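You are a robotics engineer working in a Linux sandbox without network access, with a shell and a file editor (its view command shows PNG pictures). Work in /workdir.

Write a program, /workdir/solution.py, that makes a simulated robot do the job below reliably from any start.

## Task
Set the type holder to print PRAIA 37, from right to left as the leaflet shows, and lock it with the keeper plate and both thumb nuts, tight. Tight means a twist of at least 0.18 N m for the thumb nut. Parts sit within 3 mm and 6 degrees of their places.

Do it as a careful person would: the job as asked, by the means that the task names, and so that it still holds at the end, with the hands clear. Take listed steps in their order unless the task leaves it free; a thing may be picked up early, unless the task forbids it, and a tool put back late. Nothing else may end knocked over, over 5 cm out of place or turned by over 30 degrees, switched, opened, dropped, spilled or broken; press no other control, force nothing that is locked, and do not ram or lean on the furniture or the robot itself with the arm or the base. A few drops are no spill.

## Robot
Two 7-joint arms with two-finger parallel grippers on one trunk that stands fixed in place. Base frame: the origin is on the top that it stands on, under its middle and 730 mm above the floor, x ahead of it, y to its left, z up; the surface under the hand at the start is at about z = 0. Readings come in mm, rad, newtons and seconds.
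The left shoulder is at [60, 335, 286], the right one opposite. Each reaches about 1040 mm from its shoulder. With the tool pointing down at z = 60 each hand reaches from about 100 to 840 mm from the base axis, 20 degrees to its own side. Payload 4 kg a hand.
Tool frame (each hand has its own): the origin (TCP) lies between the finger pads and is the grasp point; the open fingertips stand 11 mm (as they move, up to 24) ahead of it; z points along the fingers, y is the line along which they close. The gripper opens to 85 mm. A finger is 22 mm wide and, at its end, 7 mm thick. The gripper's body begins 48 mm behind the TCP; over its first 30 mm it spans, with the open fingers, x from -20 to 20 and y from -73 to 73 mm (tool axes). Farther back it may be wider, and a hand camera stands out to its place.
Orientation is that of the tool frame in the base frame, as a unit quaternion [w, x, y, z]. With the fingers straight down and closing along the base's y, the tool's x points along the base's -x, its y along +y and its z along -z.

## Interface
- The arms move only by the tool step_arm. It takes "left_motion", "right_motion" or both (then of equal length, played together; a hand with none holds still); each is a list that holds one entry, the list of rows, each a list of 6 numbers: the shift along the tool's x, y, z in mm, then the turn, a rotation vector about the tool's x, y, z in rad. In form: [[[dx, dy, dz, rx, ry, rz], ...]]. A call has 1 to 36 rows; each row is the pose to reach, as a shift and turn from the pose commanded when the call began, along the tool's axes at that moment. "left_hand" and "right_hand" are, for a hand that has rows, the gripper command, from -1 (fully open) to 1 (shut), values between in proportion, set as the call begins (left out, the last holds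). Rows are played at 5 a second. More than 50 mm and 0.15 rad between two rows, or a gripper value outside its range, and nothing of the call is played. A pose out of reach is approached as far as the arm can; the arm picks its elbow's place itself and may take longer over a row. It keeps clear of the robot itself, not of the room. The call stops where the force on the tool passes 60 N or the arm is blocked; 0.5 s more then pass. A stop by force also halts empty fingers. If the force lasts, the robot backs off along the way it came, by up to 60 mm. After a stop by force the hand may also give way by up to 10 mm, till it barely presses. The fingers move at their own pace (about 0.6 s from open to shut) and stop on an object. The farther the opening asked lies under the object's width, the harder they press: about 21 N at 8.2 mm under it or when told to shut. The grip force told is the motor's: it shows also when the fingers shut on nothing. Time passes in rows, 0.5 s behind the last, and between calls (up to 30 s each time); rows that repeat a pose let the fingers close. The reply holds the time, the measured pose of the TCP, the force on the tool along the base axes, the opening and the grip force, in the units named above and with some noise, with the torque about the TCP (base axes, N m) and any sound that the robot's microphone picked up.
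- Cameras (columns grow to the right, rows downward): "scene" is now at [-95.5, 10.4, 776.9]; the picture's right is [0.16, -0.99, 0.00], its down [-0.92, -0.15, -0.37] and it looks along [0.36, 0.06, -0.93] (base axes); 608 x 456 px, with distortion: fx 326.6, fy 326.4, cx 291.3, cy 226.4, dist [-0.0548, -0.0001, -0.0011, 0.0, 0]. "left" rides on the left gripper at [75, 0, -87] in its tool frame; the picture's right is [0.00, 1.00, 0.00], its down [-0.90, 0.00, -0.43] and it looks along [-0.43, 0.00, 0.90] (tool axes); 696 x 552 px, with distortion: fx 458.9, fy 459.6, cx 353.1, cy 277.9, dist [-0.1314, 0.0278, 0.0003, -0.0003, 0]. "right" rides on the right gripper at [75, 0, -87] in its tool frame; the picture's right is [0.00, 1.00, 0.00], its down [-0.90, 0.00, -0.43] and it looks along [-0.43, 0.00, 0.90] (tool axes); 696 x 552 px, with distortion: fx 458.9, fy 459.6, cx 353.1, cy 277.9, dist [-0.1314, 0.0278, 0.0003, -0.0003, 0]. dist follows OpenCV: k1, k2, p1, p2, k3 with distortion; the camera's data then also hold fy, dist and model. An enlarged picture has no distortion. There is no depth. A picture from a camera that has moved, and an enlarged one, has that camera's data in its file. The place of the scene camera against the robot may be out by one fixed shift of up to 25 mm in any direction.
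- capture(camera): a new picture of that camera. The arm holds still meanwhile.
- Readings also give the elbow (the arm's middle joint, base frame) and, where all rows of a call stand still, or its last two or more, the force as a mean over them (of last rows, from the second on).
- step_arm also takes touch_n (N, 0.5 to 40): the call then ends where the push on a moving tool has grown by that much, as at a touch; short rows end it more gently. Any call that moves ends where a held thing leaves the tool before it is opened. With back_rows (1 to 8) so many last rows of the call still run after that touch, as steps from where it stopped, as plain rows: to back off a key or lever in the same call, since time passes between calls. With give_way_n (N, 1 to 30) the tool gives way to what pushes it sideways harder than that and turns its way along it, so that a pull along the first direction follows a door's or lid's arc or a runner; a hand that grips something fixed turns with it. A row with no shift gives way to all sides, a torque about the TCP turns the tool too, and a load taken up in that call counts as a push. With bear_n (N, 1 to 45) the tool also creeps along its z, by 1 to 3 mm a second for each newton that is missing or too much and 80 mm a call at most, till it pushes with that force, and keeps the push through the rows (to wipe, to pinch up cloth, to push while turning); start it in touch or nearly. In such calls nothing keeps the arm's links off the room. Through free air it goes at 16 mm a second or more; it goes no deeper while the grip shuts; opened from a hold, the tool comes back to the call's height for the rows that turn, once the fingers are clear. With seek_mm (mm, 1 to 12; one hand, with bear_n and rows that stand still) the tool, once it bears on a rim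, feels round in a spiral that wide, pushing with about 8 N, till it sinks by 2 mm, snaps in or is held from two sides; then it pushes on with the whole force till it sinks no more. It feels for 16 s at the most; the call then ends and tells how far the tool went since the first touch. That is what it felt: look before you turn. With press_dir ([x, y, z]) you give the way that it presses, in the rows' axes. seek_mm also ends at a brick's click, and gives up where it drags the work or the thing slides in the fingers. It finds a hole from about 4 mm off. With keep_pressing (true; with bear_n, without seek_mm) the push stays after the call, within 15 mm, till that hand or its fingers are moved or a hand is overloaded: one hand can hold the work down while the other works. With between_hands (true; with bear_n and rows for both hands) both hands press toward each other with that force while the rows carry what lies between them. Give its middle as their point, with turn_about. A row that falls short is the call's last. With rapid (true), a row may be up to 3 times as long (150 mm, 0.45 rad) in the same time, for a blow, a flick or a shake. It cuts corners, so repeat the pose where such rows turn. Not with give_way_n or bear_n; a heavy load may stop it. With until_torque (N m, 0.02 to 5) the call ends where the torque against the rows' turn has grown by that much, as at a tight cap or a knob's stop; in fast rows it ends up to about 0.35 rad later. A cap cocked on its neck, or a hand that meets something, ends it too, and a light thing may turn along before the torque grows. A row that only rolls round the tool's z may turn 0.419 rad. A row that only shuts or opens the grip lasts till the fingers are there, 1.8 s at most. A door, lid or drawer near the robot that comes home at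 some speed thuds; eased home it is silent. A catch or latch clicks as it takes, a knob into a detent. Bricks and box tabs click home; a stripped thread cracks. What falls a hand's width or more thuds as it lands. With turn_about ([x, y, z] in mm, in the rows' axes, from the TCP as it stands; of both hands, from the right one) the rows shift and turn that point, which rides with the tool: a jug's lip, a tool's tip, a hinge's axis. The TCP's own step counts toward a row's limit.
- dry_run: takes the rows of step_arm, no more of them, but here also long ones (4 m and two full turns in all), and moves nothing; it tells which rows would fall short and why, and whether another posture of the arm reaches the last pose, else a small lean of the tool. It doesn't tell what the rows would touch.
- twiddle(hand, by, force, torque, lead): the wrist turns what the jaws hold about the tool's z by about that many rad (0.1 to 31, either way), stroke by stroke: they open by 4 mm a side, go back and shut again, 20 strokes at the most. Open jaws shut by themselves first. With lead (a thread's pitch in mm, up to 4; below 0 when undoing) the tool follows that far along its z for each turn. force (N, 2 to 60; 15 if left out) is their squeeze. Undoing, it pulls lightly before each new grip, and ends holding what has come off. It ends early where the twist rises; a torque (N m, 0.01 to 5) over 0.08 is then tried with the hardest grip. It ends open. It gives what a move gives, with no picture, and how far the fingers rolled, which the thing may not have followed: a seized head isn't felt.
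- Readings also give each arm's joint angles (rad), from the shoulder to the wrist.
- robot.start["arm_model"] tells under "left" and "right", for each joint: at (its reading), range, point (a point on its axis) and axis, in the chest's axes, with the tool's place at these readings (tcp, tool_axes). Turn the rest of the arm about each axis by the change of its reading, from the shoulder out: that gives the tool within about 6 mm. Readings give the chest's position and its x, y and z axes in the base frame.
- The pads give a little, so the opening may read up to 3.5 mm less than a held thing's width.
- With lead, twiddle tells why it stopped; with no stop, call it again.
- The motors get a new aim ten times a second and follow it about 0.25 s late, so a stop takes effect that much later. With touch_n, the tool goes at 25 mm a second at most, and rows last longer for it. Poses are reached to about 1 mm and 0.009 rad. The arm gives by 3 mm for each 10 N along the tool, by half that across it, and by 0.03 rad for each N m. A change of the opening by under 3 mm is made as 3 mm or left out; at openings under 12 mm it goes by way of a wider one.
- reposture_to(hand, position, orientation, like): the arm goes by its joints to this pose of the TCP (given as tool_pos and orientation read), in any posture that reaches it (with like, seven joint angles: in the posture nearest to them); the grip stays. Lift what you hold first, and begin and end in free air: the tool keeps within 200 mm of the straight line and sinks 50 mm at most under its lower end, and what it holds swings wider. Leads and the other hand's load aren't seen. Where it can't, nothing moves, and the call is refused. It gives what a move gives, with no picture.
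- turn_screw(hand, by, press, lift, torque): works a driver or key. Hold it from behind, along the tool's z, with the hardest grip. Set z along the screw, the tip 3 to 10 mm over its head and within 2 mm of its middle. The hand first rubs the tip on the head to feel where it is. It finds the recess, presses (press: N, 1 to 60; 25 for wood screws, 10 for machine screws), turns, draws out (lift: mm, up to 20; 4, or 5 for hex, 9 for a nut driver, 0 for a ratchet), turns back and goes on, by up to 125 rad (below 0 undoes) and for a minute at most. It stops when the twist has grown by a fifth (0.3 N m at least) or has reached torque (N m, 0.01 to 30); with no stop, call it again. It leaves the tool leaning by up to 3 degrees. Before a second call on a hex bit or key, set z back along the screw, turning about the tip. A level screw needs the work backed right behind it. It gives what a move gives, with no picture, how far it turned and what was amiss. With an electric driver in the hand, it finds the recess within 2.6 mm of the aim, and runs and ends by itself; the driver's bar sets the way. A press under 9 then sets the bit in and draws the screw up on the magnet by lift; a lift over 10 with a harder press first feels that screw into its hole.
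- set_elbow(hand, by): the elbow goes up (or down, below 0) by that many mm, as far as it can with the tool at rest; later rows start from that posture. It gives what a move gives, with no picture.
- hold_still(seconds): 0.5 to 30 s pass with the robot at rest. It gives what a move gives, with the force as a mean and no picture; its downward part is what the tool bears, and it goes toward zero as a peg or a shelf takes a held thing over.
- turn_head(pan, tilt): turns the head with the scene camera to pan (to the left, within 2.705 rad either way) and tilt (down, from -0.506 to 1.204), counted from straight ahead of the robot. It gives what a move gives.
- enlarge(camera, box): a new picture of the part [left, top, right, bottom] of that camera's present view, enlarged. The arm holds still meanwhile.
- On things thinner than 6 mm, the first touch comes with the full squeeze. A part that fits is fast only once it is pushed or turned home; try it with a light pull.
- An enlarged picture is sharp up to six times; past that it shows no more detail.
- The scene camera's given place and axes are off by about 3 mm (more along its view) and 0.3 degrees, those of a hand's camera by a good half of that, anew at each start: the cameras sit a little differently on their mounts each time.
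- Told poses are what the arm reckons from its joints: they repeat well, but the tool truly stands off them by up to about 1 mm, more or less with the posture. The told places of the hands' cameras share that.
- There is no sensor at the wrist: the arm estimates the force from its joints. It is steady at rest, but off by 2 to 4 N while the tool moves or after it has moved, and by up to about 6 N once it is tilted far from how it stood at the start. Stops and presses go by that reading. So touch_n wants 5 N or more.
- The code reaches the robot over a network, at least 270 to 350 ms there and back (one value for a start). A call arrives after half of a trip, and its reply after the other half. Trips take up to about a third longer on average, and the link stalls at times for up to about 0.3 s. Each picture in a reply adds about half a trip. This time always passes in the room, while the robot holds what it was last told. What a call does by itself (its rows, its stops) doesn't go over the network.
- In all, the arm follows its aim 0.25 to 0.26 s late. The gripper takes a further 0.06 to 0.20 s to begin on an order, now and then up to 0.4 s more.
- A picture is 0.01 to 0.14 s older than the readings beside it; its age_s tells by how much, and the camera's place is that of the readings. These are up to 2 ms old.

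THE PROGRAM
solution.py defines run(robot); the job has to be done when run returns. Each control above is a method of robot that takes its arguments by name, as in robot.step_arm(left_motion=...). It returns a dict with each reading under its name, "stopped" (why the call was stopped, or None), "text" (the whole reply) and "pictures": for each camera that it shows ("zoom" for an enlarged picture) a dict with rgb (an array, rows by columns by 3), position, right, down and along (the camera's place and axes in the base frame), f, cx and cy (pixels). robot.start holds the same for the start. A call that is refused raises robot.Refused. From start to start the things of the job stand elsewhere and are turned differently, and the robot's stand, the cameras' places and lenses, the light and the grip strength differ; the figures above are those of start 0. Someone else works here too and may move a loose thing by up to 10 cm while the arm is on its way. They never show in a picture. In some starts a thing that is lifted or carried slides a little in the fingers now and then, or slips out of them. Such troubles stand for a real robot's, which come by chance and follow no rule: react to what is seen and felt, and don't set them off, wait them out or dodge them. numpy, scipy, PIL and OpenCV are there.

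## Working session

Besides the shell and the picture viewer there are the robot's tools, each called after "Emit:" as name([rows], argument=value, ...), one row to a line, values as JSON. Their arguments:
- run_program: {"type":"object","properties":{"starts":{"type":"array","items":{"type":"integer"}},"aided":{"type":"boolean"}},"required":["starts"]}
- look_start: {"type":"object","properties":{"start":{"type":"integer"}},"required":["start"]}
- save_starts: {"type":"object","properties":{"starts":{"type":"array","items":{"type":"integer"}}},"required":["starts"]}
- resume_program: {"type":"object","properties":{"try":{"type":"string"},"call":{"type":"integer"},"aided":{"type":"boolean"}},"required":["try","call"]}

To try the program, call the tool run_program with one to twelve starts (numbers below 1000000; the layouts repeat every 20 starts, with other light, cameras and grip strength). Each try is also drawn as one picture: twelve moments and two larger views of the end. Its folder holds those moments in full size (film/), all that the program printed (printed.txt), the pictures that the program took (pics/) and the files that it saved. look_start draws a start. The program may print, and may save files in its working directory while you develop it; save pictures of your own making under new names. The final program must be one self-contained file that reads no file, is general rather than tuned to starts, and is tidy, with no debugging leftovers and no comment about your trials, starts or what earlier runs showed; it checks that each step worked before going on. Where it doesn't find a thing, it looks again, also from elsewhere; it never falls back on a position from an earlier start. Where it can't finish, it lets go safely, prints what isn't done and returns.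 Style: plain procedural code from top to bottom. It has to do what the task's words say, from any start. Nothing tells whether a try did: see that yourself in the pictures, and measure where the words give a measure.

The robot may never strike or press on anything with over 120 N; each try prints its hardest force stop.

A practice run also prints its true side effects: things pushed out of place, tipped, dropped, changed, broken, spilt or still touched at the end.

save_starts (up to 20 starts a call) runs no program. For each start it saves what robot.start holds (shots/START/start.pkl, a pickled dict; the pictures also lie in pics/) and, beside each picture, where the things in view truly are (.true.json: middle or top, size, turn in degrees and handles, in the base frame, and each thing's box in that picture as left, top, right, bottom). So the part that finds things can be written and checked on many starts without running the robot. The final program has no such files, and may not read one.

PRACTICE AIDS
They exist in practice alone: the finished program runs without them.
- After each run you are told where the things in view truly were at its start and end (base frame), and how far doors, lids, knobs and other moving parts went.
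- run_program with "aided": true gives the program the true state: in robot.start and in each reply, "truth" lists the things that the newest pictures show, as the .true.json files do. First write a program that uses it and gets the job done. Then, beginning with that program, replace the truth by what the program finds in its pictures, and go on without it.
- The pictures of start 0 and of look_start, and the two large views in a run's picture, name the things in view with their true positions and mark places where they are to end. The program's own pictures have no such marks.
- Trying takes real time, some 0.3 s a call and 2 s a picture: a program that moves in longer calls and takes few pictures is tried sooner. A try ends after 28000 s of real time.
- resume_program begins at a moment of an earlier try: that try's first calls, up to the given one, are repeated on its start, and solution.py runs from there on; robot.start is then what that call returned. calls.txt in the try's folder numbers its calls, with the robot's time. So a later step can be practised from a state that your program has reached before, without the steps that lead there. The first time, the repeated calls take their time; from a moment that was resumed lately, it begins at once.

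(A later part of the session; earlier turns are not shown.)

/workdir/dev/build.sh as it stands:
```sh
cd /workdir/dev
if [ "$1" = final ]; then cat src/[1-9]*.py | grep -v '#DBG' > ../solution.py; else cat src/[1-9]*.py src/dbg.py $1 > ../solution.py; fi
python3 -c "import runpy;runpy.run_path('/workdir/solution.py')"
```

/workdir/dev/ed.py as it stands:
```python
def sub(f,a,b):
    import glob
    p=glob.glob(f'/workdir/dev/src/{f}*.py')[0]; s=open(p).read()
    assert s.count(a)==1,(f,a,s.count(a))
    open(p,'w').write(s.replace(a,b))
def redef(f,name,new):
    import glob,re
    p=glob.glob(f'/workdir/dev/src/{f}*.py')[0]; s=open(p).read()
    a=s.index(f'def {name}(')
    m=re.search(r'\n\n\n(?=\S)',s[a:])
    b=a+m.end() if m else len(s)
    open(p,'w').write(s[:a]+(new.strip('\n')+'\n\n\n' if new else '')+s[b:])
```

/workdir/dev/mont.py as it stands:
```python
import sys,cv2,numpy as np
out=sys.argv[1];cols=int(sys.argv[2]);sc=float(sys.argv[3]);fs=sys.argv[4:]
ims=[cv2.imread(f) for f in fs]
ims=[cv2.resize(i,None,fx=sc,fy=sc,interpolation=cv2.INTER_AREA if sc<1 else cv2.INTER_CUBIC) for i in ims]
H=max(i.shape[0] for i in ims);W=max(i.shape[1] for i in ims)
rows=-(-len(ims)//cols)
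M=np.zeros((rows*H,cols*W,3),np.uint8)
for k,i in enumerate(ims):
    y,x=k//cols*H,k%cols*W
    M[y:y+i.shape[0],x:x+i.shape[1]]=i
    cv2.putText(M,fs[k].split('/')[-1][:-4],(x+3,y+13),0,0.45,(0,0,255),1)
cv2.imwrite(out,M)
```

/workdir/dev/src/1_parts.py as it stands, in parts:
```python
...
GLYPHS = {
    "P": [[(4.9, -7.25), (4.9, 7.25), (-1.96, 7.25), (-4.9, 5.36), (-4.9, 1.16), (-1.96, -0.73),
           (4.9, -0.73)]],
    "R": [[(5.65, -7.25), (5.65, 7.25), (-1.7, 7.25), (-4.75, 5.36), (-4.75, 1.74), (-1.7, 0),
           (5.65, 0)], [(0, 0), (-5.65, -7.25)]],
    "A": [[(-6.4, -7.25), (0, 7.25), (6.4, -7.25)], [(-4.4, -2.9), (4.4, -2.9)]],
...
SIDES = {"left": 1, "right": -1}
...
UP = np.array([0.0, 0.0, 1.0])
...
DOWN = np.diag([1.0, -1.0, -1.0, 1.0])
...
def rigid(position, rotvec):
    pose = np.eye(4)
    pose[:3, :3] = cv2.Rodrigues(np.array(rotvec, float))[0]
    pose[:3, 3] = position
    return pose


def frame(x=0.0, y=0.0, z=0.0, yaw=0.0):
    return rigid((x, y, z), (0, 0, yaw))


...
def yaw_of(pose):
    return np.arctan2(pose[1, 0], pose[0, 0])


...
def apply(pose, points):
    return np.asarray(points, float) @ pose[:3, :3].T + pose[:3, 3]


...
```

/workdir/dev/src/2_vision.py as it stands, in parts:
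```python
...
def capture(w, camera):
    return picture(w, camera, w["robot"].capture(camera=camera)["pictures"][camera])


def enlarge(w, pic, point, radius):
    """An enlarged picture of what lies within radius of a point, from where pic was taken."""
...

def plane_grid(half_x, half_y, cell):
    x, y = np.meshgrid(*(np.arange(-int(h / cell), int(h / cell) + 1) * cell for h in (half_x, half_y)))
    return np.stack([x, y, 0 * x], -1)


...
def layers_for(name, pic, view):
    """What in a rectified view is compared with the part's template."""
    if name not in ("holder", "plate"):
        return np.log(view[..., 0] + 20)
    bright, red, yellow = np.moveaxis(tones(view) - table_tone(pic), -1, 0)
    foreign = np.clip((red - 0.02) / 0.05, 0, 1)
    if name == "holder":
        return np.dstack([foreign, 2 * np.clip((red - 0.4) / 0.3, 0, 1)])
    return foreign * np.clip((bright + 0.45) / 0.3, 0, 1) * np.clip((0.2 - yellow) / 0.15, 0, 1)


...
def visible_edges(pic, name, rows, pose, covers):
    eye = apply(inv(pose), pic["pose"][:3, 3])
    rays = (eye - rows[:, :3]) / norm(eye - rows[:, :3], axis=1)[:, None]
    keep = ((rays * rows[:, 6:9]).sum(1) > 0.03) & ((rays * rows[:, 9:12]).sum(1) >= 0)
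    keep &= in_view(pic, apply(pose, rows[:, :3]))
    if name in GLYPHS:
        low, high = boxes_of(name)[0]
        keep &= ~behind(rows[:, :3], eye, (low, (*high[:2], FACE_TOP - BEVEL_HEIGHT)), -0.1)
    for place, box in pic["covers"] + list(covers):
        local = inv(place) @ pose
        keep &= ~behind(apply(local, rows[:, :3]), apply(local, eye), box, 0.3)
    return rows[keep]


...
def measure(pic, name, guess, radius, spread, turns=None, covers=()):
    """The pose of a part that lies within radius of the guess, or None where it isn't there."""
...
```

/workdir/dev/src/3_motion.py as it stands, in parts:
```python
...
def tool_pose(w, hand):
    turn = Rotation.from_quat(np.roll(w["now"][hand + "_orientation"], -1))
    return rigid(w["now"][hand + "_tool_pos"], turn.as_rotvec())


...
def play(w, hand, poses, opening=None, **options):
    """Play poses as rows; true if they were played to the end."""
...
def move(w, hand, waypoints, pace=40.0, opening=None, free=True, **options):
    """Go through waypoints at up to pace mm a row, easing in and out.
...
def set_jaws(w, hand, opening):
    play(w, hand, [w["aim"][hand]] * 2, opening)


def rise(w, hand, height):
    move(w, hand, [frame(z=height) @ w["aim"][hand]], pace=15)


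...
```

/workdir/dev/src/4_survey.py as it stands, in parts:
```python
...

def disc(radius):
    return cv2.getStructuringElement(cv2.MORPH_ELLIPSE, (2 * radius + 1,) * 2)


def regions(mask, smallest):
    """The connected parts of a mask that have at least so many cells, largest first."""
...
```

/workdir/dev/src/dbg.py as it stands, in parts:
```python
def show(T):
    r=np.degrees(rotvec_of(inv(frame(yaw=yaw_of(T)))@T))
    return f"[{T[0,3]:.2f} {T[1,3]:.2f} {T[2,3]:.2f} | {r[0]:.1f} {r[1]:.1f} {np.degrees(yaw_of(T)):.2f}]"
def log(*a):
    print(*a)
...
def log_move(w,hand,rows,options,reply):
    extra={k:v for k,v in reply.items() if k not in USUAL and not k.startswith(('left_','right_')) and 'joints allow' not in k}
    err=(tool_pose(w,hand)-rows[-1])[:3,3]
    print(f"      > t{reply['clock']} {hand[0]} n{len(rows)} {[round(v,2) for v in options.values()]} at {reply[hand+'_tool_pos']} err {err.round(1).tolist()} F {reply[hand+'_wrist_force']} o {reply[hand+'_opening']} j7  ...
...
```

```bash
cd /workdir && grep -n "VERIFY\|^pick\|STOP\|dry run\|in hand\|holder share" runs/009_start0/printed.txt | cut -c1-170 | head -60; n=$(grep -n "^pick plate" runs/009_start0/printed.txt | tail -1| cut -d: -f1); sed -n "$n,+62p" runs/009_start0/printed.txt | cut -c1-220
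```

```text
23:pick P right cost 0.34 lean 0.0 direct True polar [1.35, 494.1, 35.33, -1.8, 0.0, 0.0]
31:   holder share 0.97 [384.55 -0.93 0.18 | -0.0 0.0 -86.68]
33:   holder share 0.98 [384.50 -0.86 0.09 | -0.0 0.0 -86.67]
35:   in hand change [-0.19 -0.02 -0.14 | -0.0 -0.1 0.27] opening 20.0
45:   VERIFY P [53.32 -0.17 14.13 | 0.0 -0.0 0.00] wanted [53.15 0.00 14.00 | 0.0 0.0 0.00]
46:pick R right cost 0.07 lean 0.0 direct True polar [0.69, 316.41, 35.33, -1.3, 0.0, 0.0]
54:   holder share 0.98 [384.57 -0.72 0.03 | 0.0 -0.1 -86.66]
56:   holder share 0.99 [384.36 -0.94 0.21 | 0.0 -0.0 -86.66]
58:   in hand change [0.08 -0.07 -0.24 | 0.4 -0.1 0.28] opening 20.0
68:   VERIFY R [37.74 0.19 14.50 | -0.0 -0.0 -0.13] wanted [37.57 0.00 14.00 | 0.0 0.0 0.00]
69:pick A right cost 0.39 lean 0.0 direct True polar [0.54, 276.7, 35.33, -1.74, 0.0, 0.0]
77:   holder share 0.95 [384.92 -0.87 0.30 | -0.0 -0.0 -86.63]
79:   holder share 0.98 [384.58 -0.87 0.22 | -0.0 -0.0 -86.65]
81:   in hand change [-0.11 -0.40 -0.27 | -0.2 -0.1 0.09] opening 20.0
91:   VERIFY A [20.23 -0.14 14.20 | -0.0 0.0 -0.06] wanted [20.49 0.00 14.00 | 0.0 0.0 0.00]
100:pick I left cost 0.26 lean 0.0 direct True polar [-1.36, 568.35, 35.33, 1.71, 0.0, 0.0]
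101:   dry run: left hand would fall short: row 19, 20, 21, 22, 23, 24, 25, 26, 27 (row 19: the arm would meet the robot's body; short by 2.0 mm and 1.152 rad; another po
102:pick I left cost 0.26 lean 0.0 direct True polar [-1.36, 568.35, 35.33, -1.43, 0.0, 0.0]
110:   holder share 0.91 [385.80 -0.66 0.05 | -0.0 0.0 -87.06]
112:   holder share 0.86 [385.71 -0.81 -0.12 | -0.0 -0.1 -87.05]
114:   in hand change [0.35 -0.00 0.31 | -0.2 0.2 -0.08] opening 20.0
124:   VERIFY I [5.23 -0.23 14.39 | -0.1 0.0 -0.03] wanted [5.23 0.00 14.00 | 0.0 0.0 0.00]
125:pick A right cost 2.50 lean 0.0 direct True polar [1.42, 608.8, 35.33, -0.96, 0.0, 0.0]
127:   dry run: right hand would fall short: row 25, 26, 27 (row 25: the arm would meet the robot's body; short by 12.0 mm and 0.017 rad; no clear posture reaches the las
128:pick A right cost 0.95 lean 0.45 direct False polar [1.19, 557.66, 36.75, 0.85, 0.26, 0.37]
129:   dry run: right hand would fall short: row 23, 24, 25, 26, 27 (row 23: joint 6, 7 at its end (1 is at the shoulder); short by 13.0 mm and 1.169 rad; another posture
130:pick A right cost 1.10 lean -0.15 direct False polar [1.35, 585.81, 35.78, -2.45, 0.09, 0.12]
140:   in hand change [0.07 0.00 -0.28 | -0.3 -0.2 0.11] opening 17.9
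145:pick A right cost 0.27 lean 0.0 direct True polar [1.39, 517.31, 35.33, -0.92, 0.0, 0.0]
153:   holder share 0.98 [384.37 -1.18 0.23 | 0.0 0.0 -86.69]
155:   holder share 0.99 [384.48 -1.01 0.15 | 0.0 -0.0 -86.70]
157:   in hand change [-0.02 -0.20 -0.26 | 0.0 -0.2 0.12] opening 20.0
165:   VERIFY A [-10.45 0.23 14.33 | 0.1 -0.0 -0.16] wanted [-9.77 0.00 14.00 | 0.0 0.0 0.00]
166:pick 3 right cost 0.13 lean 0.0 direct True polar [1.15, 629.33, 35.33, 1.51, 0.0, 0.0]
174:   holder share 0.96 [384.52 -1.07 0.28 | -0.0 -0.0 -86.71]
176:   holder share 0.97 [384.68 -0.81 0.31 | 0.0 -0.0 -86.73]
178:   in hand change [-0.17 -0.32 0.42 | 0.3 -0.3 0.08] opening 20.0
188:   VERIFY 3 [-37.41 -0.11 14.36 | 0.1 -0.0 0.09] wanted [-37.35 0.00 14.00 | 0.0 0.0 0.00]
189:pick 7 right cost 0.20 lean 0.0 direct True polar [1.21, 606.15, 35.33, -1.84, 0.0, 0.0]
197:   holder share 0.93 [384.56 -0.97 0.29 | -0.0 -0.1 -86.64]
199:   holder share 0.91 [384.82 -1.03 0.35 | -0.0 -0.0 -86.71]
201:   in hand change [0.48 -0.08 0.56 | 0.1 -0.1 0.13] opening 20.0
209:   VERIFY 7 [-53.07 0.15 14.40 | 0.0 0.0 0.16] wanted [-52.41 0.00 14.00 | 0.0 0.0 0.00]
210:pick plate right cost 0.11 lean 0.0 direct True polar [1.21, 376.09, 23.86, -1.32, 0.0, 0.0]
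218:   holder share 1.00 [384.90 -0.75 -0.12 | 0.0 -0.1 -86.70]
220:   holder share 1.00 [384.64 -0.75 0.03 | 0.0 -0.0 -86.65]
222:   in hand change [0.24 0.22 0.20 | -0.3 0.2 0.02] opening 42.1
230:   VERIFY plate [0.48 0.10 22.55 | 0.0 -0.1 -179.92] wanted [0.00 0.00 22.00 | 0.0 0.0 180.00]
231:pick nut right cost 0.14 lean 0.0 direct True polar [0.4, 415.05, 34.53, 0.47, 0.0, 0.0]
239:   holder share 0.96 [384.23 -0.94 0.20 | 0.0 0.0 -86.73]
241:   holder share 0.99 [384.21 -0.95 0.21 | 0.0 0.0 -86.73]
243:   in hand change [-0.38 -0.30 0.10 | -0.1 0.3 0.11] opening 26.5
248:      > t400.3 r n1 [1] at [388.7, -85.2, 75.9] err [0.0, 0.0, 0.0] F [-0.6, 0.2, -0.4] o 0.0 j7 -0.644 STOP the grip shut on nothing {'fingers rolled': 4.189, 'strok
254:pick nut right cost 0.27 lean 0.0 direct True polar [0.27, 320.52, 34.53, 0.86, 0.0, 0.0]
262:   holder share 0.87 [384.49 -1.20 0.17 | -0.0 0.1 -86.71]
264:   holder share 1.00 [384.53 -0.95 0.09 | -0.0 0.0 -86.73]
266:   in hand change [-0.00 -0.40 0.63 | -0.1 -0.0 0.10] opening 26.5
275:      > t562.3 r n1 [1] at [381.9, 83.6, 72.7] err [0.0, 0.0, 0.0] F [0.6, 1.4, 0.6] o 0.0 j7 -0.468 STOP the grip shut on nothing {'fingers rolled': 7.505, 'strokes'
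pick plate right cost 0.11 lean 0.0 direct True polar [1.21, 376.09, 23.86, -1.32, 0.0, 0.0]
      > t327.5 r n11 [-1.0] at [170.8, 12.1, 109.1] err [0.0, 0.1, 0.2] F [0.1, 1.4, -0.2] o 85.3 j7 -1.529  
   measure plate: plate score 0.90 share 0.96 [193.49 20.28 0.31 | -0.0 -0.1 22.39] from guess [-0.85 -0.90 0.31 | -0.0 -0.1 0.21]
      > t330.6 r n8 [-0.2] at [193.2, 20.2, 38.1] err [-0.3, -0.1, -0.6] F [-1.3, 1.5, 0.4] o 51.2 j7 -1.597  
      > t332.4 r n5 [8] at [193.6, 20.5, 24.5] err [0.1, 0.2, 0.3] F [0.1, 1.6, 0.4] o 51.2 j7 -1.642  
      > t334.4 r n2 [1.0] at [193.6, 20.3, 24.6] err [0.1, -0.1, 0.3] F [1.2, 1.6, 1.5] o 42.1 j7 -1.644  
      > t336.1 r n4 [] at [193.2, 21.2, 55.2] err [-0.3, 0.8, 0.9] F [0.0, 0.9, -1.6] o 42.1 j7 -1.569  
      > t339.2 r n11 [] at [333.7, 25.3, 87.7] err [0.9, -0.8, -0.6] F [-0.2, 0.5, -0.2] o 42.1 j7 -0.103  
   holder share 1.00 [384.90 -0.75 -0.12 | 0.0 -0.1 -86.70]
      > t341.6 r n5 [] at [384.1, -0.7, 78.1] err [-0.7, -0.2, -0.1] F [-0.2, 2.2, 0.1] o 42.1 j7 0.019  
   holder share 1.00 [384.64 -0.75 0.03 | 0.0 -0.0 -86.65]
   held plate share 1.00
   in hand change [0.24 0.22 0.20 | -0.3 0.2 0.02] opening 42.1
      > t343.9 r n4 [] at [384.1, -0.9, 72.1] err [-1.0, -0.1, -0.4] F [-0.8, 2.1, -1.0] o 42.1 j7 0.017  
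      part at [0.09 -1.00 48.13 | -0.0 0.2 -179.88] for [0.00 0.00 48.50 | 0.0 0.0 180.00]
      > t348.8 r n20 [7] at [385.1, -0.7, 46.4] err [-0.0, 0.2, 0.4] F [-1.2, 1.2, -0.3] o 42.1 j7 -0.01  
      part at [-0.16 0.06 22.43 | -0.2 0.0 -179.97] for [0.00 0.00 22.00 | 0.0 0.0 180.00]
      > t350.2 r n2 [-0.2] at [385.1, -0.7, 46.4] err [-0.0, 0.2, 0.4] F [-1.2, 1.1, 0.3] o 51.5 j7 -0.01  
      > t352.9 r n9 [] at [387.1, -25.5, 131.1] err [0.5, 0.4, 0.1] F [-0.1, 1.9, 0.9] o 51.5 j7 0.099  
   measure plate: plate score 0.86 share 0.92 [385.01 -1.19 22.43 | -0.0 -0.0 93.38] from guess [-0.48 -0.10 0.55 | 0.0 -0.1 0.08]
   VERIFY plate [0.48 0.10 22.55 | 0.0 -0.1 -179.92] wanted [0.00 0.00 22.00 | 0.0 0.0 180.00]
pick nut right cost 0.14 lean 0.0 direct True polar [0.4, 415.05, 34.53, 0.47, 0.0, 0.0]
      > t356.2 r n6 [0.16] at [437.0, -187.1, 82.9] err [-0.6, -0.9, 0.4] F [0.7, 1.4, 0.8] o 35.6 j7 0.122  
   measure nut: nut score 0.95 share 0.94 [441.59 -166.28 -0.05 | -0.0 -0.0 7.13] from guess [0.10 0.27 -0.05 | -0.0 -0.0 0.35]
      > t359.3 r n6 [0.16] at [441.6, -166.1, 48.0] err [0.0, 0.2, 0.0] F [0.7, 2.1, 0.7] o 35.6 j7 0.044  
      > t361.2 r n5 [8] at [441.7, -166.0, 34.6] err [0.1, 0.3, 0.1] F [0.1, 1.3, 0.9] o 35.6 j7 0.03  
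      > t362.6 r n2 [1.0] at [441.7, -166.4, 34.4] err [0.1, -0.3, -0.1] F [0.1, 1.2, 0.4] o 26.5 j7 0.021  
      > t364.4 r n4 [] at [441.6, -166.3, 64.5] err [-0.0, -0.2, -0.0] F [1.6, 1.7, 0.5] o 26.5 j7 0.063  
      > t366.9 r n8 [] at [375.1, -106.1, 94.3] err [-1.0, -0.4, -0.1] F [-0.9, 1.8, 0.6] o 26.5 j7 -0.442  
   holder share 0.96 [384.23 -0.94 0.20 | 0.0 0.0 -86.73]
      > t368.9 r n3 [] at [389.0, -84.9, 88.2] err [0.1, -0.0, -0.4] F [-1.5, 1.0, -0.5] o 26.5 j7 -0.44  
   holder share 0.99 [384.21 -0.95 0.21 | 0.0 0.0 -86.73]
   measure nut: nut score 0.60 share 0.87 [388.59 -85.59 54.06 | -0.2 0.0 -14.38] from guess [-0.38 -0.30 0.10 | -0.1 0.3 0.11]
   in hand change [-0.38 -0.30 0.10 | -0.1 0.3 0.11] opening 26.5
      > t371.7 r n4 [] at [389.0, -84.9, 83.4] err [-0.0, -0.2, 0.3] F [-0.8, 1.0, 0.6] o 26.5 j7 -0.454  
      part at [84.39 -0.16 48.80 | -0.4 0.1 71.90] for [84.00 0.00 48.50 | 0.0 0.0 72.00]
      > t374.8 r n11 [6] at [389.4, -84.4, 74.2] err [0.4, 0.3, -0.4] F [-0.6, 1.6, 0.5] o 26.5 j7 -0.466  
      part at [83.55 0.24 39.60 | 0.2 0.3 71.90] for [84.00 0.00 40.00 | 0.0 0.0 72.00]
      > t400.3 r n1 [1] at [388.7, -85.2, 75.9] err [0.0, 0.0, 0.0] F [-0.6, 0.2, -0.4] o 0.0 j7 -0.644 STOP the grip shut on nothing {'fingers rolled': 4.189, 'strokes': 2}
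      part at [83.99 -0.44 41.30 | 0.2 0.6 11.92]
   measure nut: nut score 0.32 share 0.17 [393.78 -86.75 41.17 | 0.0 -0.6 -67.18] from guess [3.20 4.52 -0.27 | -0.3 -1.2 7.63]
      > t403.1 r n2 [0.16] at [388.6, -85.2, 75.8] err [-0.1, 0.0, -0.1] F [-0.5, 0.2, -0.5] o 35.9 j7 -0.644  
      > t405.1 r n6 [] at [368.6, -84.4, 123.9] err [0.1, 0.0, 0.1] F [0.1, 0.0, 0.3] o 35.9 j7 -0.684  
   measure nut: nut score 0.78 share 0.24 [386.37 -84.87 30.68 | 0.0 0.0 -36.13] from guess [-2.55 -0.72 0.52 | -0.0 0.0 -21.40]
pick nut right cost 0.27 lean 0.0 direct True polar [0.27, 320.52, 34.53, 0.86, 0.0, 0.0]
      > t410.6 r n15 [0.16] at [370.4, -263.7, 83.0] err [0.4, -0.2, 0.5] F [-0.1, 1.8, 1.6] o 35.9 j7 1.066  
   measure nut: nut score 0.95 share 0.92 [368.80 -243.65 0.22 | 0.0 0.0 -14.20] from guess [0.18 -0.04 0.22 | 0.0 0.0 -0.00]
      > t413.9 r n6 [0.16] at [367.7, -243.7, 48.1] err [-1.1, -0.0, -0.1] F [-1.3, 1.5, 2.0] o 35.9 j7 0.946  
      > t415.8 r n5 [8] at [368.8, -243.1, 34.6] err [-0.0, 0.6, -0.1] F [0.8, 1.0, 0.2] o 35.9 j7 0.922  
      > t417.2 r n2 [1.0] at [368.6, -243.8, 35.2] err [-0.2, -0.4, 0.5] F [0.1, 1.2, -0.1] o 26.5 j7 0.915  
      > t419.1 r n5 [] at [369.6, -243.4, 64.6] err [0.8, -0.0, -0.1] F [-0.8, 1.6, -0.7] o 26.5 j7 0.963  
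      > t423.5 r n17 [] at [381.4, 58.3, 94.4] err [0.6, 0.5, -0.6] F [0.8, 0.5, -0.1] o 26.5 j7 0.48  
   holder share 0.87 [384.49 -1.20 0.17 | -0.0 0.1 -86.71]
      > t425.5 r n3 [] at [379.4, 82.6, 89.1] err [-0.3, 0.2, -0.2] F [-0.9, 1.2, 0.3] o 26.5 j7 0.45  
   holder share 1.00 [384.53 -0.95 0.09 | -0.0 0.0 -86.73]
   measure nut: nut score 0.66 share 0.94 [379.66 82.20 54.80 | 0.2 -0.1 -14.61] from guess [-0.00 -0.40 0.63 | -0.1 -0.0 0.10]
   in hand change [-0.00 -0.40 0.63 | -0.1 -0.0 0.10] opening 26.5
      > t428.3 r n4 [] at [379.4, 81.9, 83.6] err [-0.4, -0.7, 0.3] F [-1.1, 1.0, 0.9] o 26.5 j7 0.449  
      part at [-83.34 -0.34 48.84 | 0.1 -0.1 72.04] for [-84.00 0.00 48.50 | 0.0 0.0 72.00]
      > t431.4 r n11 [6] at [379.8, 82.2, 74.5] err [0.0, -0.4, -0.3] F [-0.7, 0.5, 1.1] o 26.5 j7 0.445  
      part at [-83.62 -0.21 39.74 | -0.1 0.4 71.55] for [-84.00 0.00 40.00 | 0.0 0.0 72.00]
      > t516.2 r n1 [1] at [380.0, 82.4, 70.9] err [0.0, 0.0, 0.0] F [0.1, 1.2, 0.1] o 40.8 j7 -2.016  {'fingers rolled': 16.616, 'strokes': 7}
      part at [-83.92 0.54 36.14 | -0.1 0.4 -102.44]
```

```bash
cd /workdir && python3 dev/mont.py dev/a.png 4 0.55 $(ls runs/009_start0/pics/*_zoom.png | tail -12)
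```

```text
(no output)
```

View /workdir/dev/a.png

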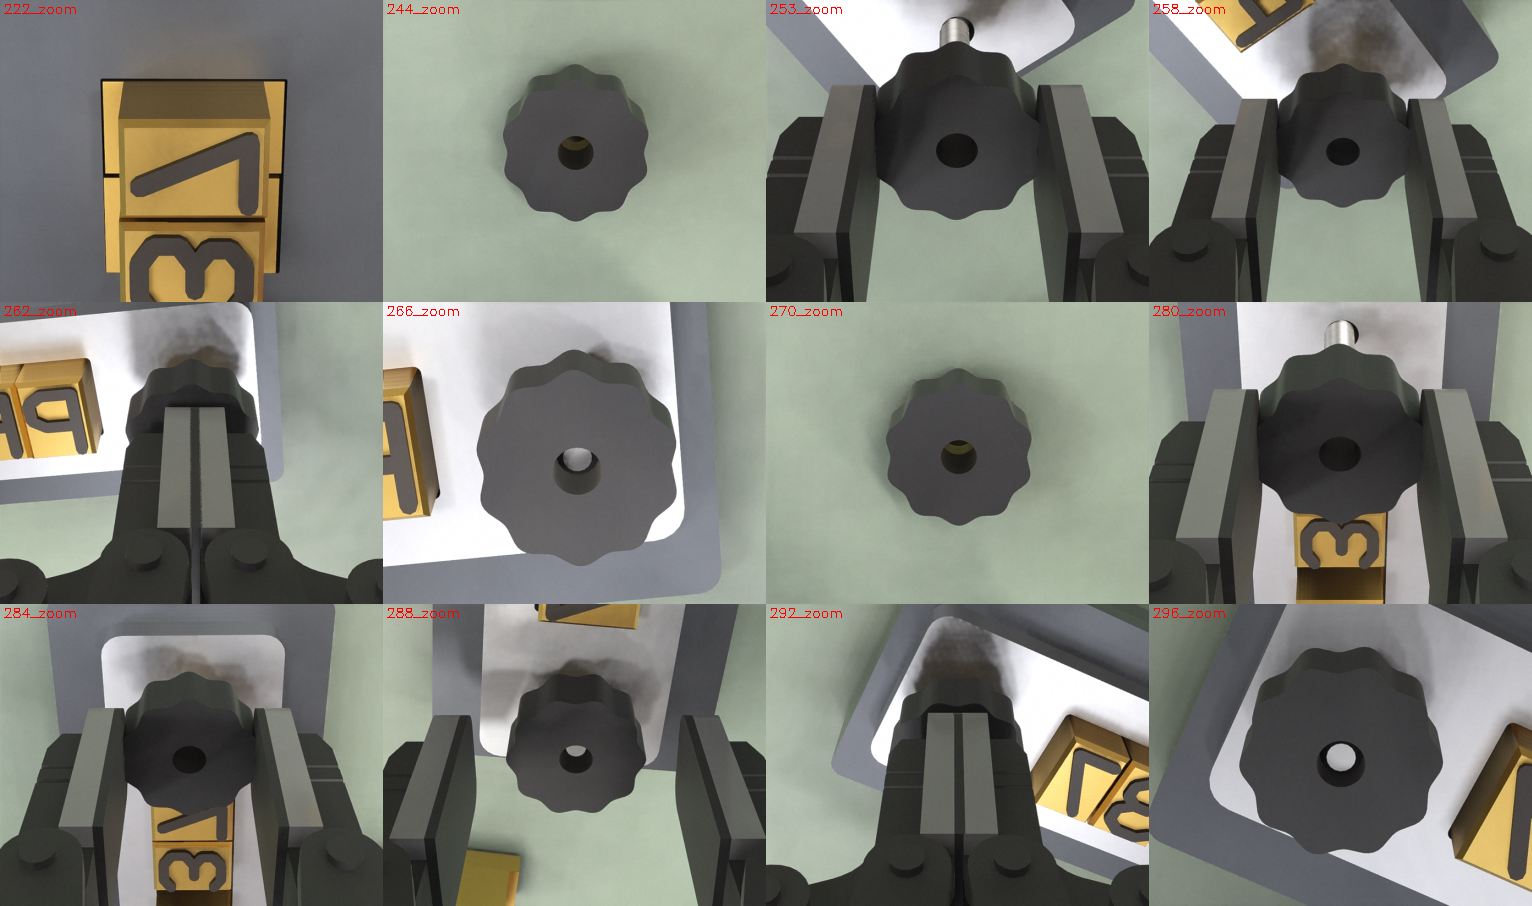

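```bash
cd /workdir && grep -n " 37[0-9]\.[0-9] s" runs/009_start0/calls.txt; grep calibrated runs/009_start0/printed.txt
cat > dev/x1.py <<'E'


def run(robot):
    holder = {"name": "holder", "pose": frame(384.3,-0.95,0.15,np.radians(-86.72)), "state": "set"}
    w = {"robot": robot, "now": dict(robot.start), "holder": holder, "things": [holder], "failures": [],
         "correction": {camera: np.eye(4) for camera in ("scene", *SIDES)}, "mounts": {hand: [] for hand in SIDES}}
    w["aim"] = {hand: tool_pose(w, hand) for hand in SIDES}
    c=[-0.7147, 0.1243, -2.2309, -0.0007, -0.0001, -0.0006]
    w['correction']['right']=rigid(c[:3],c[3:])
    h='right'
    def nut(z):
        pic=capture(w,h); g=holder['pose']@frame(84,0,z)
        pic=enlarge(w,pic,apply(g,12*UP),26)
        p=measure(pic,'nut',g,6,(1,1,3,0.02,0.02,0.1))
        if p is not None: print('NUT',show(inv(holder['pose'])@p))
    for k in range(9):
        move(w,h,[frame(z=-1)@w['aim'][h]],1,free=False)
        if abs(w['now']['right_wrist_force'][2])>5: break
    nut(36.5)
    for k in range(4):
        r=robot.twiddle(hand=h,by=31,force=20,torque=0.3,lead=1)
        w['now'].update(r); w['aim'][h]=tool_pose(w,h)
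        log_move(w,h,[w['aim'][h]],{},r); print(r['right_moment'])
        if r['stopped']: print([l for l in r['text'].split('\n') if not l.startswith(('left','right','chest','head'))])
        nut(w['aim'][h][2,3]-34.6)
        if r['stopped']: break
    rise(w,h,50)
    nut(30)
E
bash dev/build.sh /workdir/dev/x1.py
```

```text
217:217 371.7 s step_arm
218:218 374.8 s step_arm
219:219 375.2 s capture
220:220 375.7 s enlarge
   calibrated right: [-0.7172, 0.0577, -2.2426, -0.001, -0.0, -0.0008, 384.4205, -1.0831, -1.5137] worst 0.30
   calibrated left: [-0.0336, 2.6483, -6.1502, -0.0004, -0.0002, 0.0013, 385.4207, -0.9242, -1.5196] worst 0.20
```

Emit:
resume_program(try="009_start0", call=218, aided=true)

```text
start 0: the program ran to its end; ended at 567 s after 20 calls; force stops 0; side effects: none; picture: runs/010_start0/film.png
truly, at the start (base frame, mm): type holder middle [431.0, 2.0, 23.0], turned -87.0 degrees; letter p slug middle [170.0, 152.0, 12.0], turned -177.0 degrees; letter r slug middle [301.0, -128.0, 12.0], turned 174.0 degrees; letter a slug middle [296.0, -185.0, 12.0], turned 140.0 degrees; letter i slug middle [188.0, -228.0, 12.0], turned 156.0 degrees; letter a slug middle [152.0, 269.0, 12.0], turned -125.0 degrees; figure three slug middle [320.0, 243.0, 12.0], turned 1.0 degrees; figure seven slug middle [272.0, 237.0, 12.0], turned 172.0 degrees; keeper plate middle [194.0, 21.0, 4.0], turned -158.0 degrees; thumb nut middle [442.0, -166.0, 8.0], turned 79.0 degrees; thumb nut middle [369.0, -243.0, 8.0], turned -50.0 degrees; heel tip middle [360.0, -418.0, 135.0], turned -90.0 degrees; heel lift middle [360.0, -418.0, 126.0], turned -90.0 degrees; heel trim middle [360.0, -418.0, 118.0], turned -90.0 degrees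; cracked heel block middle [360.0, -418.0, 101.0], turned -90.0 degrees; heel leaflet middle [629.0, -248.0, 133.0], turned -90.0 degrees
truly, at the end (base frame, mm): type holder middle [431.0, 2.0, 23.0], turned -87.0 degrees; letter p slug middle [388.0, -54.0, 26.0], turned -87.0 degrees; letter r slug middle [388.0, -38.0, 26.0], turned -87.0 degrees; letter a slug middle [387.0, -21.0, 26.0], turned -87.0 degrees; letter i slug middle [386.0, -6.0, 26.0], turned 93.0 degrees; letter a slug middle [385.0, 9.0, 26.0], turned -87.0 degrees; figure three slug middle [383.0, 36.0, 26.0], turned -87.0 degrees; figure seven slug middle [382.0, 52.0, 26.0], turned -87.0 degrees; keeper plate middle [386.0, -1.0, 26.0], turned -87.0 degrees; thumb nut middle [390.0, -85.0, 38.0], turned 40.0 degrees; thumb nut middle [369.0, -243.0, 8.0], turned -50.0 degrees; letter l slug middle [340.0, -195.0, 12.0], turned -90.0 degrees; figure four slug middle [400.0, 165.0, 12.0], turned -90.0 degrees; new heel block middle [319.0, -328.0, 13.0], turned -78.0 degrees; heel leaflet middle [629.0, -248.0, 133.0], turned -90.0 degrees; cracked heel block middle [360.0, -418.0, 101.0], turned -90.0 degrees
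      > t376.2 r n2 [] at [389.6, -84.6, 73.3] err [0.2, -0.2, 0.3] F [-1.1, 1.5, 0.5] o 26.5 j7 -0.468  
      > t377.5 r n2 [] at [389.6, -84.6, 73.3] err [0.2, -0.2, 1.3] F [-1.0, 1.6, 0.5] o 26.5 j7 -0.468  
      > t378.8 r n2 [] at [389.3, -84.7, 72.0] err [-0.1, -0.3, 1.0] F [-0.3, 1.3, 0.6] o 26.5 j7 -0.471  
      > t380.0 r n2 [] at [389.4, -84.8, 70.4] err [0.0, -0.4, 0.4] F [-0.7, 1.0, -0.1] o 26.5 j7 -0.473  
      > t381.2 r n2 [] at [389.4, -84.8, 70.4] err [0.0, -0.4, 1.4] F [-1.5, 0.7, 3.1] o 26.5 j7 -0.473  
      > t382.5 r n2 [] at [389.4, -84.7, 70.4] err [0.0, -0.3, 2.4] F [-1.9, 0.0, 5.6] o 26.5 j7 -0.473  
   measure nut: nut score 0.62 share 0.91 [389.18 -84.78 36.08 | 0.0 -0.1 -86.79] from guess [-0.02 0.08 -0.57 | 0.0 -0.1 -0.07]
NUT [83.98 0.08 35.93 | 0.0 -0.1 -0.07]
      > t447.9 r n1 [] at [388.8, -84.4, 67.8] err [0.0, 0.0, 0.0] F [-0.9, 1.1, -0.3] o 40.8 j7 -3.072  {'fingers rolled': 16.755, 'strokes': 6}
[-0.16, -0.12, 0.07]
   measure nut: nut score 0.83 share 0.07 [390.23 -85.91 32.89 | 0.4 0.2 -84.56] from guess [1.16 1.06 -0.46 | 0.4 0.2 2.16]
      > t520.6 r n1 [] at [388.9, -84.2, 65.3] err [0.0, 0.0, 0.0] F [0.0, 0.9, 0.6] o 41.1 j7 -3.074  {'fingers rolled': 15.708, 'strokes': 6}
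[-0.13, 0.09, 0.09]
   measure nut: nut score 0.78 share 0.10 [390.92 -85.73 29.92 | 0.1 -0.2 -105.88] from guess [1.02 1.76 -0.93 | 0.1 -0.2 -19.16]
      > t562.0 r n1 [] at [388.9, -83.9, 64.2] err [0.0, 0.0, 0.0] F [-0.4, 2.5, 1.0] o 41.1 j7 -1.997 STOP the twist at the wrist rose to the torque asked for {'fingers rolled': 5.533, 'strokes': 4}
[-0.3, 0.06, 0.07]
['clock: 562.0', 'fingers rolled: 5.533', 'strokes: 4', 'stopped: the twist at the wrist rose to the torque asked for']
   measure nut: nut score 0.63 share 0.06 [387.34 -88.41 28.82 | -0.3 0.7 -86.92] from guess [3.50 -1.97 -0.93 | -0.3 0.7 -0.20]
      > t565.3 r n6 [] at [389.2, -83.9, 114.5] err [0.3, 0.0, 0.3] F [-0.4, 1.7, 0.4] o 41.1 j7 -2.07  
   measure nut: nut score 0.67 share 0.08 [387.33 -88.22 31.93 | -0.2 0.1 -85.70] from guess [3.30 -1.97 1.78 | -0.2 0.1 1.02]
```

```bash
cd /workdir && python3 dev/mont.py dev/a.png 3 0.6 $(ls runs/010_start0/pics/*_zoom.png | tail -3); ls runs/010_start0/pics/*_zoom.png; tail -5 runs/010_start0/calls.txt
python3 - <<'E'
s=open('/workdir/dev/x1.py').read()
a=s.index("    for k in range(9):")
s=s[:a]+'''    def roll(d,n):
        for k in range(n):
            p=w['aim'][h]@frame(yaw=d)
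            play(w,h,[p,p,p]); print('   M',w['now']['right_moment'], show(tool_pose(w,h)@DOWN))
    set_jaws(w,h,0); print(w['now']['right_moment'],w['now']['right_gripper_force'])
    roll(-0.01,14)
    roll(0.015,26)
    set_jaws(w,h,40); print(w['now']['right_moment'])
    rise(w,h,50)
    nut(30)
'''
open('/workdir/dev/x2.py','w').write(s.replace("    h='right'\n","    h='right'\n    globals()['log_move']=lambda w,hand,rows,o,r: print(r['right_opening'],r['stopped'] or '',r.get('sound',''),end='')\n"))
E
bash dev/build.sh /workdir/dev/x2.py
```

```text
runs/010_start0/pics/265_zoom.png
runs/010_start0/pics/269_zoom.png
runs/010_start0/pics/273_zoom.png
runs/010_start0/pics/277_zoom.png
runs/010_start0/pics/280_zoom.png
234 562.4 s capture
235 562.9 s enlarge
236 565.3 s step_arm
237 565.7 s capture
238 566.2 s enlarge
```

View /workdir/dev/a.png

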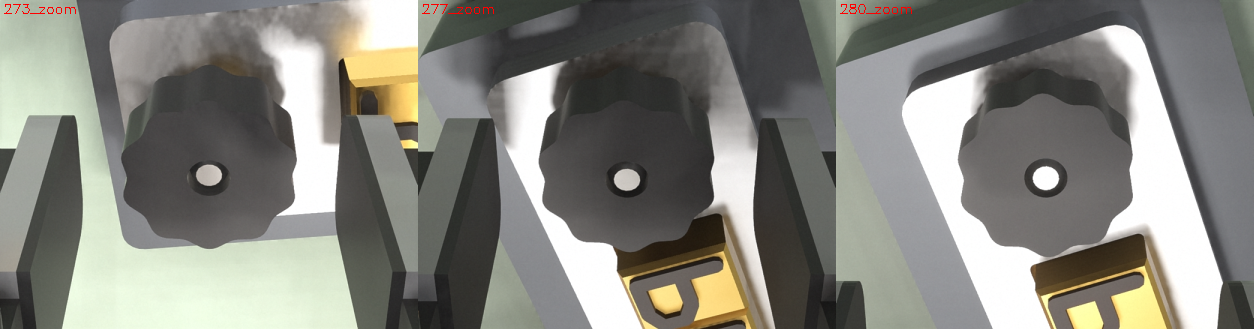

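Emit:
resume_program(try="010_start0", call=233, aided=true)

```text
start 0: the program ran to its end; ended at 629 s after 45 calls; force stops 0; side effects: none; picture: runs/011_start0/film.png
truly, at the start (base frame, mm): type holder middle [431.0, 2.0, 23.0], turned -87.0 degrees; letter p slug middle [170.0, 152.0, 12.0], turned -177.0 degrees; letter r slug middle [301.0, -128.0, 12.0], turned 174.0 degrees; letter a slug middle [296.0, -185.0, 12.0], turned 140.0 degrees; letter i slug middle [188.0, -228.0, 12.0], turned 156.0 degrees; letter a slug middle [152.0, 269.0, 12.0], turned -125.0 degrees; figure three slug middle [320.0, 243.0, 12.0], turned 1.0 degrees; figure seven slug middle [272.0, 237.0, 12.0], turned 172.0 degrees; keeper plate middle [194.0, 21.0, 4.0], turned -158.0 degrees; thumb nut middle [442.0, -166.0, 8.0], turned 79.0 degrees; thumb nut middle [369.0, -243.0, 8.0], turned -50.0 degrees; heel tip middle [360.0, -418.0, 135.0], turned -90.0 degrees; heel lift middle [360.0, -418.0, 126.0], turned -90.0 degrees; heel trim middle [360.0, -418.0, 118.0], turned -90.0 degrees; cracked heel block middle [360.0, -418.0, 101.0], turned -90.0 degrees; heel leaflet middle [629.0, -248.0, 133.0], turned -90.0 degrees
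truly, at the end (base frame, mm): type holder middle [431.0, 2.0, 23.0], turned -87.0 degrees; letter p slug middle [388.0, -54.0, 26.0], turned -87.0 degrees; letter r slug middle [388.0, -38.0, 26.0], turned -87.0 degrees; letter a slug middle [387.0, -21.0, 26.0], turned -87.0 degrees; letter i slug middle [386.0, -6.0, 26.0], turned 93.0 degrees; letter a slug middle [385.0, 9.0, 26.0], turned -87.0 degrees; figure three slug middle [383.0, 36.0, 26.0], turned -87.0 degrees; figure seven slug middle [382.0, 52.0, 26.0], turned -87.0 degrees; keeper plate middle [386.0, -1.0, 26.0], turned -87.0 degrees; thumb nut middle [390.0, -85.0, 38.0], turned 39.0 degrees; thumb nut middle [369.0, -243.0, 8.0], turned -50.0 degrees; letter l slug middle [340.0, -195.0, 12.0], turned -90.0 degrees; figure four slug middle [400.0, 165.0, 12.0], turned -90.0 degrees; new heel block middle [319.0, -328.0, 13.0], turned -78.0 degrees; heel leaflet middle [629.0, -248.0, 133.0], turned -90.0 degrees; foil die leaflet middle [629.0, 195.0, 133.0], turned -90.0 degrees
64.10 | 0.7 -0.9 -101.77]
26.8     M [-0.11, -0.03, -0.08] [389.10 -84.20 64.10 | 0.7 -0.9 -101.45]
26.8     M [-0.12, -0.05, -0.1] [389.10 -84.30 64.00 | 0.6 -0.9 -100.72]
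26.8     M [-0.16, 0.28, -0.05] [389.10 -84.30 64.00 | 0.6 -0.9 -100.39]
26.8     M [-0.07, 0.19, -0.04] [389.10 -84.30 64.00 | 0.6 -0.9 -99.66]
26.8     M [-0.18, 0.25, 0.0] [389.10 -84.30 64.00 | 0.5 -0.9 -98.93]
26.8     M [-0.09, -0.02, -0.05] [389.00 -84.30 64.00 | 0.7 -0.9 -98.60]
26.8     M [-0.17, -0.03, 0.19] [389.10 -84.20 64.00 | 0.7 -0.9 -98.93]
26.8     M [-0.19, 0.09, 0.23] [389.10 -84.20 64.00 | 0.7 -0.9 -99.50]
26.8     M [-0.17, 0.13, 0.28] [389.10 -84.20 64.00 | 0.6 -0.9 -100.31]
26.5     M [-0.16, -0.05, 0.25] [389.10 -84.20 64.00 | 0.6 -0.9 -101.13]
26.8     M [-0.21, -0.12, 0.08] [389.10 -84.10 64.00 | 0.6 -0.9 -101.77]
26.8     M [-0.25, -0.06, 0.29] [389.00 -84.10 64.00 | 0.9 -0.9 -102.92]
26.8     M [-0.21, -0.04, 0.22] [389.10 -84.10 64.00 | 0.8 -0.8 -103.65]
26.8     M [-0.12, 0.08, 0.24] [389.10 -84.10 64.00 | 0.7 -0.8 -104.39]
26.8     M [-0.23, -0.14, 0.39] [389.10 -84.10 64.00 | 0.7 -0.8 -105.12]
27.3     M [-0.19, -0.21, 0.39] [389.20 -84.10 63.90 | 0.7 -0.8 -106.27]
27.3     M [-0.03, 0.18, 0.33] [389.00 -84.10 63.90 | 1.0 -0.6 -107.00]
27.3     M [-0.11, 0.11, 0.34] [389.00 -84.00 63.90 | 1.1 -1.1 -107.92]
27.3     M [-0.08, 0.13, 0.33] [389.00 -84.10 63.90 | 1.0 -1.0 -108.81]
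27.3     M [-0.04, 0.07, 0.5] [389.00 -84.20 63.90 | 0.8 -1.0 -109.64]
27.3     M [-0.21, -0.04, 0.25] [389.00 -84.40 63.80 | 0.8 -1.0 -110.62]
27.6     M [-0.08, -0.06, 0.2] [388.80 -84.60 63.90 | 1.1 -0.8 -111.36]
27.6     M [0.03, 0.08, 0.07] [388.80 -84.70 63.90 | 1.0 -1.0 -112.18]
27.6     M [0.04, 0.11, 0.03] [388.80 -84.80 63.90 | 0.9 -0.9 -113.10]
27.6     M [-0.03, 0.17, 0.09] [388.80 -84.70 63.90 | 0.9 -1.0 -113.83]
27.6     M [-0.2, -0.06, 0.23] [388.80 -84.50 63.80 | 1.1 -0.8 -114.92]
27.6     M [-0.14, -0.06, 0.21] [388.80 -84.70 63.80 | 1.1 -0.8 -115.74]
27.6     M [-0.02, -0.01, 0.24] [388.70 -84.80 63.80 | 1.0 -0.9 -116.51]
27.6     M [-0.11, 0.01, 0.22] [388.80 -84.60 63.80 | 0.9 -0.9 -117.33]
28.1     M [-0.24, -0.14, 0.08] [388.80 -84.50 63.80 | 1.1 -0.9 -118.26]
28.1     M [-0.18, -0.08, 0.12] [388.80 -84.60 63.80 | 1.0 -0.8 -119.08]
28.1     M [-0.09, 0.11, 0.19] [388.70 -84.70 63.90 | 1.2 -0.7 -120.10]
40.0  [-0.16, -0.15, 0.05]
40.0     measure nut: nut score 0.66 share 0.09 [386.94 -87.89 32.07 | 0.1 -0.2 -86.32] from guess [2.95 -2.34 1.92 | 0.1 -0.2 0.40]
```

```bash
cd /workdir && head -10 runs/011_start0/printed.txt
```

```text
26.8  [-0.32, 0.02, 0.04] 20.4
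26.8     M [-0.19, 0.13, 0.08] [389.10 -83.90 64.10 | 0.9 -0.9 -105.53]
26.8     M [-0.28, 0.13, -0.03] [389.10 -84.00 64.10 | 0.9 -0.9 -105.12]
26.8     M [-0.23, 0.11, 0.09] [389.10 -84.00 64.10 | 0.9 -1.0 -104.64]
26.8     M [-0.23, 0.23, -0.09] [389.10 -84.00 64.10 | 0.9 -0.9 -104.07]
26.5     M [-0.28, 0.09, -0.12] [389.10 -84.10 64.10 | 0.8 -0.9 -103.65]
26.8     M [-0.2, 0.29, -0.05] [389.10 -84.10 64.10 | 0.8 -0.9 -102.76]
26.8     M [-0.25, 0.08, -0.13] [389.10 -84.20 64.10 | 0.8 -0.9 -102.51]
26.8     M [-0.15, 0.23, -0.12] [389.10 -84.20 64.10 | 0.7 -0.9 -101.77]
26.8     M [-0.11, -0.03, -0.08] [389.10 -84.20 64.10 | 0.7 -0.9 -101.45]
```

```bash
cd /workdir && python3 - <<'E'
import sys; sys.path.insert(0,'/workdir/dev')
from ed import *
sub('2','''    if name not in ("holder", "plate"):
        return np.log(view[..., 0] + 20)
''','''    if name in GLYPHS:
        return np.log(view[..., 0] + 20)
    if name == "nut":  # without the bright stud that may show in its hole
        return cv2.morphologyEx(np.log(view[..., 0] + 20), cv2.MORPH_OPEN, disc(6))
''')
redef('4','disc','')
sub('2','def plane_grid(','''def disc(radius):
    return cv2.getStructuringElement(cv2.MORPH_ELLIPSE, (2 * radius + 1,) * 2)


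def plane_grid(''')
s=open('/workdir/dev/x2.py').read()
a=s.index("    def nut(z)")
s=s[:a]+'''    globals()['log']=lambda *a:None
    def nut(z):
        pic=capture(w,h); g=holder['pose']@frame(84,0,z)
        pic=enlarge(w,pic,apply(g,12*UP),22)
        p=measure(pic,'nut',g,3,(1,1,3,0.02,0.02,0.1))
        return show(inv(holder['pose'])@p) if p is not None else None
    def M(): return robot.hold_still(seconds=4)['right_moment'][2]
    def roll(d,n,see=True):
        for k in range(n):
            p=w['aim'][h]@frame(yaw=d)
            play(w,h,[p]); print(' M',M(),M(), round(np.degrees(yaw_of(tool_pose(w,h))),1), nut(30) if see else '')
    roll(-0.1,2,False); roll(0.1,2,False)
    print(nut(30))
    set_jaws(w,h,0); print(M(),nut(30))
    roll(-0.04,10)
    roll(0.04,20)
    set_jaws(w,h,40); print(M(),nut(30))
'''
open('/workdir/dev/x2.py','w').write(s)
E
bash dev/build.sh /workdir/dev/x2.py
```

```text
(no output)
```

Emit:
resume_program(try="010_start0", call=233)

```text
start 0: the program ran to its end; ended at 979 s after 172 calls; force stops 0; side effects: none; picture: runs/012_start0/film.png
truly, at the start (base frame, mm): type holder middle [431.0, 2.0, 23.0], turned -87.0 degrees; letter p slug middle [170.0, 152.0, 12.0], turned -177.0 degrees; letter r slug middle [301.0, -128.0, 12.0], turned 174.0 degrees; letter a slug middle [296.0, -185.0, 12.0], turned 140.0 degrees; letter i slug middle [188.0, -228.0, 12.0], turned 156.0 degrees; letter a slug middle [152.0, 269.0, 12.0], turned -125.0 degrees; figure three slug middle [320.0, 243.0, 12.0], turned 1.0 degrees; figure seven slug middle [272.0, 237.0, 12.0], turned 172.0 degrees; keeper plate middle [194.0, 21.0, 4.0], turned -158.0 degrees; thumb nut middle [442.0, -166.0, 8.0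], turned 79.0 degrees; thumb nut middle [369.0, -243.0, 8.0], turned -50.0 degrees; heel tip middle [360.0, -418.0, 135.0], turned -90.0 degrees; heel lift middle [360.0, -418.0, 126.0], turned -90.0 degrees; heel trim middle [360.0, -418.0, 118.0], turned -90.0 degrees; cracked heel block middle [360.0, -418.0, 101.0], turned -90.0 degrees; heel leaflet middle [629.0, -248.0, 133.0], turned -90.0 degrees
truly, at the end (base frame, mm): type holder middle [431.0, 2.0, 23.0], turned -87.0 degrees; letter p slug middle [388.0, -54.0, 26.0], turned -87.0 degrees; letter r slug middle [388.0, -38.0, 26.0], turned -87.0 degrees; letter a slug middle [387.0, -21.0, 26.0], turned -87.0 degrees; letter i slug middle [386.0, -6.0, 26.0], turned 93.0 degrees; letter a slug middle [385.0, 9.0, 26.0], turned -87.0 degrees; figure three slug middle [383.0, 36.0, 26.0], turned -87.0 degrees; figure seven slug middle [382.0, 52.0, 26.0], turned -87.0 degrees; keeper plate middle [386.0, -1.0, 26.0], turned -87.0 degrees; thumb nut middle [390.0, -85.0, 38.0], turned 38.0 degrees; thumb nut middle [369.0, -243.0, 8.0], turned -50.0 degrees; letter l slug middle [340.0, -195.0, 12.0], turned -90.0 degrees; figure four slug middle [400.0, 165.0, 12.0], turned -90.0 degrees; new heel block middle [319.0, -328.0, 13.0], turned -78.0 degrees; heel leaflet middle [629.0, -248.0, 133.0], turned -90.0 degrees; foil die leaflet middle [629.0, 195.0, 133.0], turned -90.0 degrees
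41.1   M 0.03 0.04 -100.3 
41.1   M -0.03 -0.03 -94.5 
41.1   M -0.09 -0.09 -100.2 
41.1   M -0.03 -0.02 -106.3 
None
26.8  0.17 None
26.8   M -0.17 0.06 -104.2 None
26.8   M 0.03 0.09 -102.1 None
26.8   M 0.02 0.07 -100.0 None
26.8   M -0.06 -0.08 -97.4 None
26.8   M 0.02 0.04 -95.3 None
26.8   M 0.03 0.02 -92.8 None
26.8   M -0.04 0.04 -90.7 None
26.8   M 0.14 0.17 -88.1 None
26.8   M 0.05 0.06 -85.9 None
26.8   M 0.03 0.05 -83.2 None
26.8   M 0.03 0.02 -85.1 None
26.8   M 0.03 0.03 -87.3 None
26.5   M 0.16 0.12 -89.7 None
26.5   M -0.08 0.08 -92.0 None
26.8   M 0.17 0.07 -94.0 None
26.8   M 0.03 0.05 -96.5 None
26.8   M 0.21 0.31 -98.9 None
26.8   M 0.31 0.33 -100.8 None
26.8   M 0.13 0.28 -103.0 None
26.8   M 0.33 0.23 -105.5 None
27.3   M 0.28 0.07 -107.6 None
27.3   M -0.13 -0.05 -110.2 None
27.6   M 0.04 -0.14 -112.0 None
27.6   M 0.29 0.15 -114.7 None
27.6   M 0.17 0.2 -117.1 None
28.1   M 0.08 -0.06 -119.4 None
28.1   M -0.04 0.07 -121.7 None
28.1   M 0.2 0.11 -123.7 None
28.1   M -0.02 0.12 -126.4 None
28.1   M 0.1 -0.05 -128.6 None
40.0  0.07 None
```

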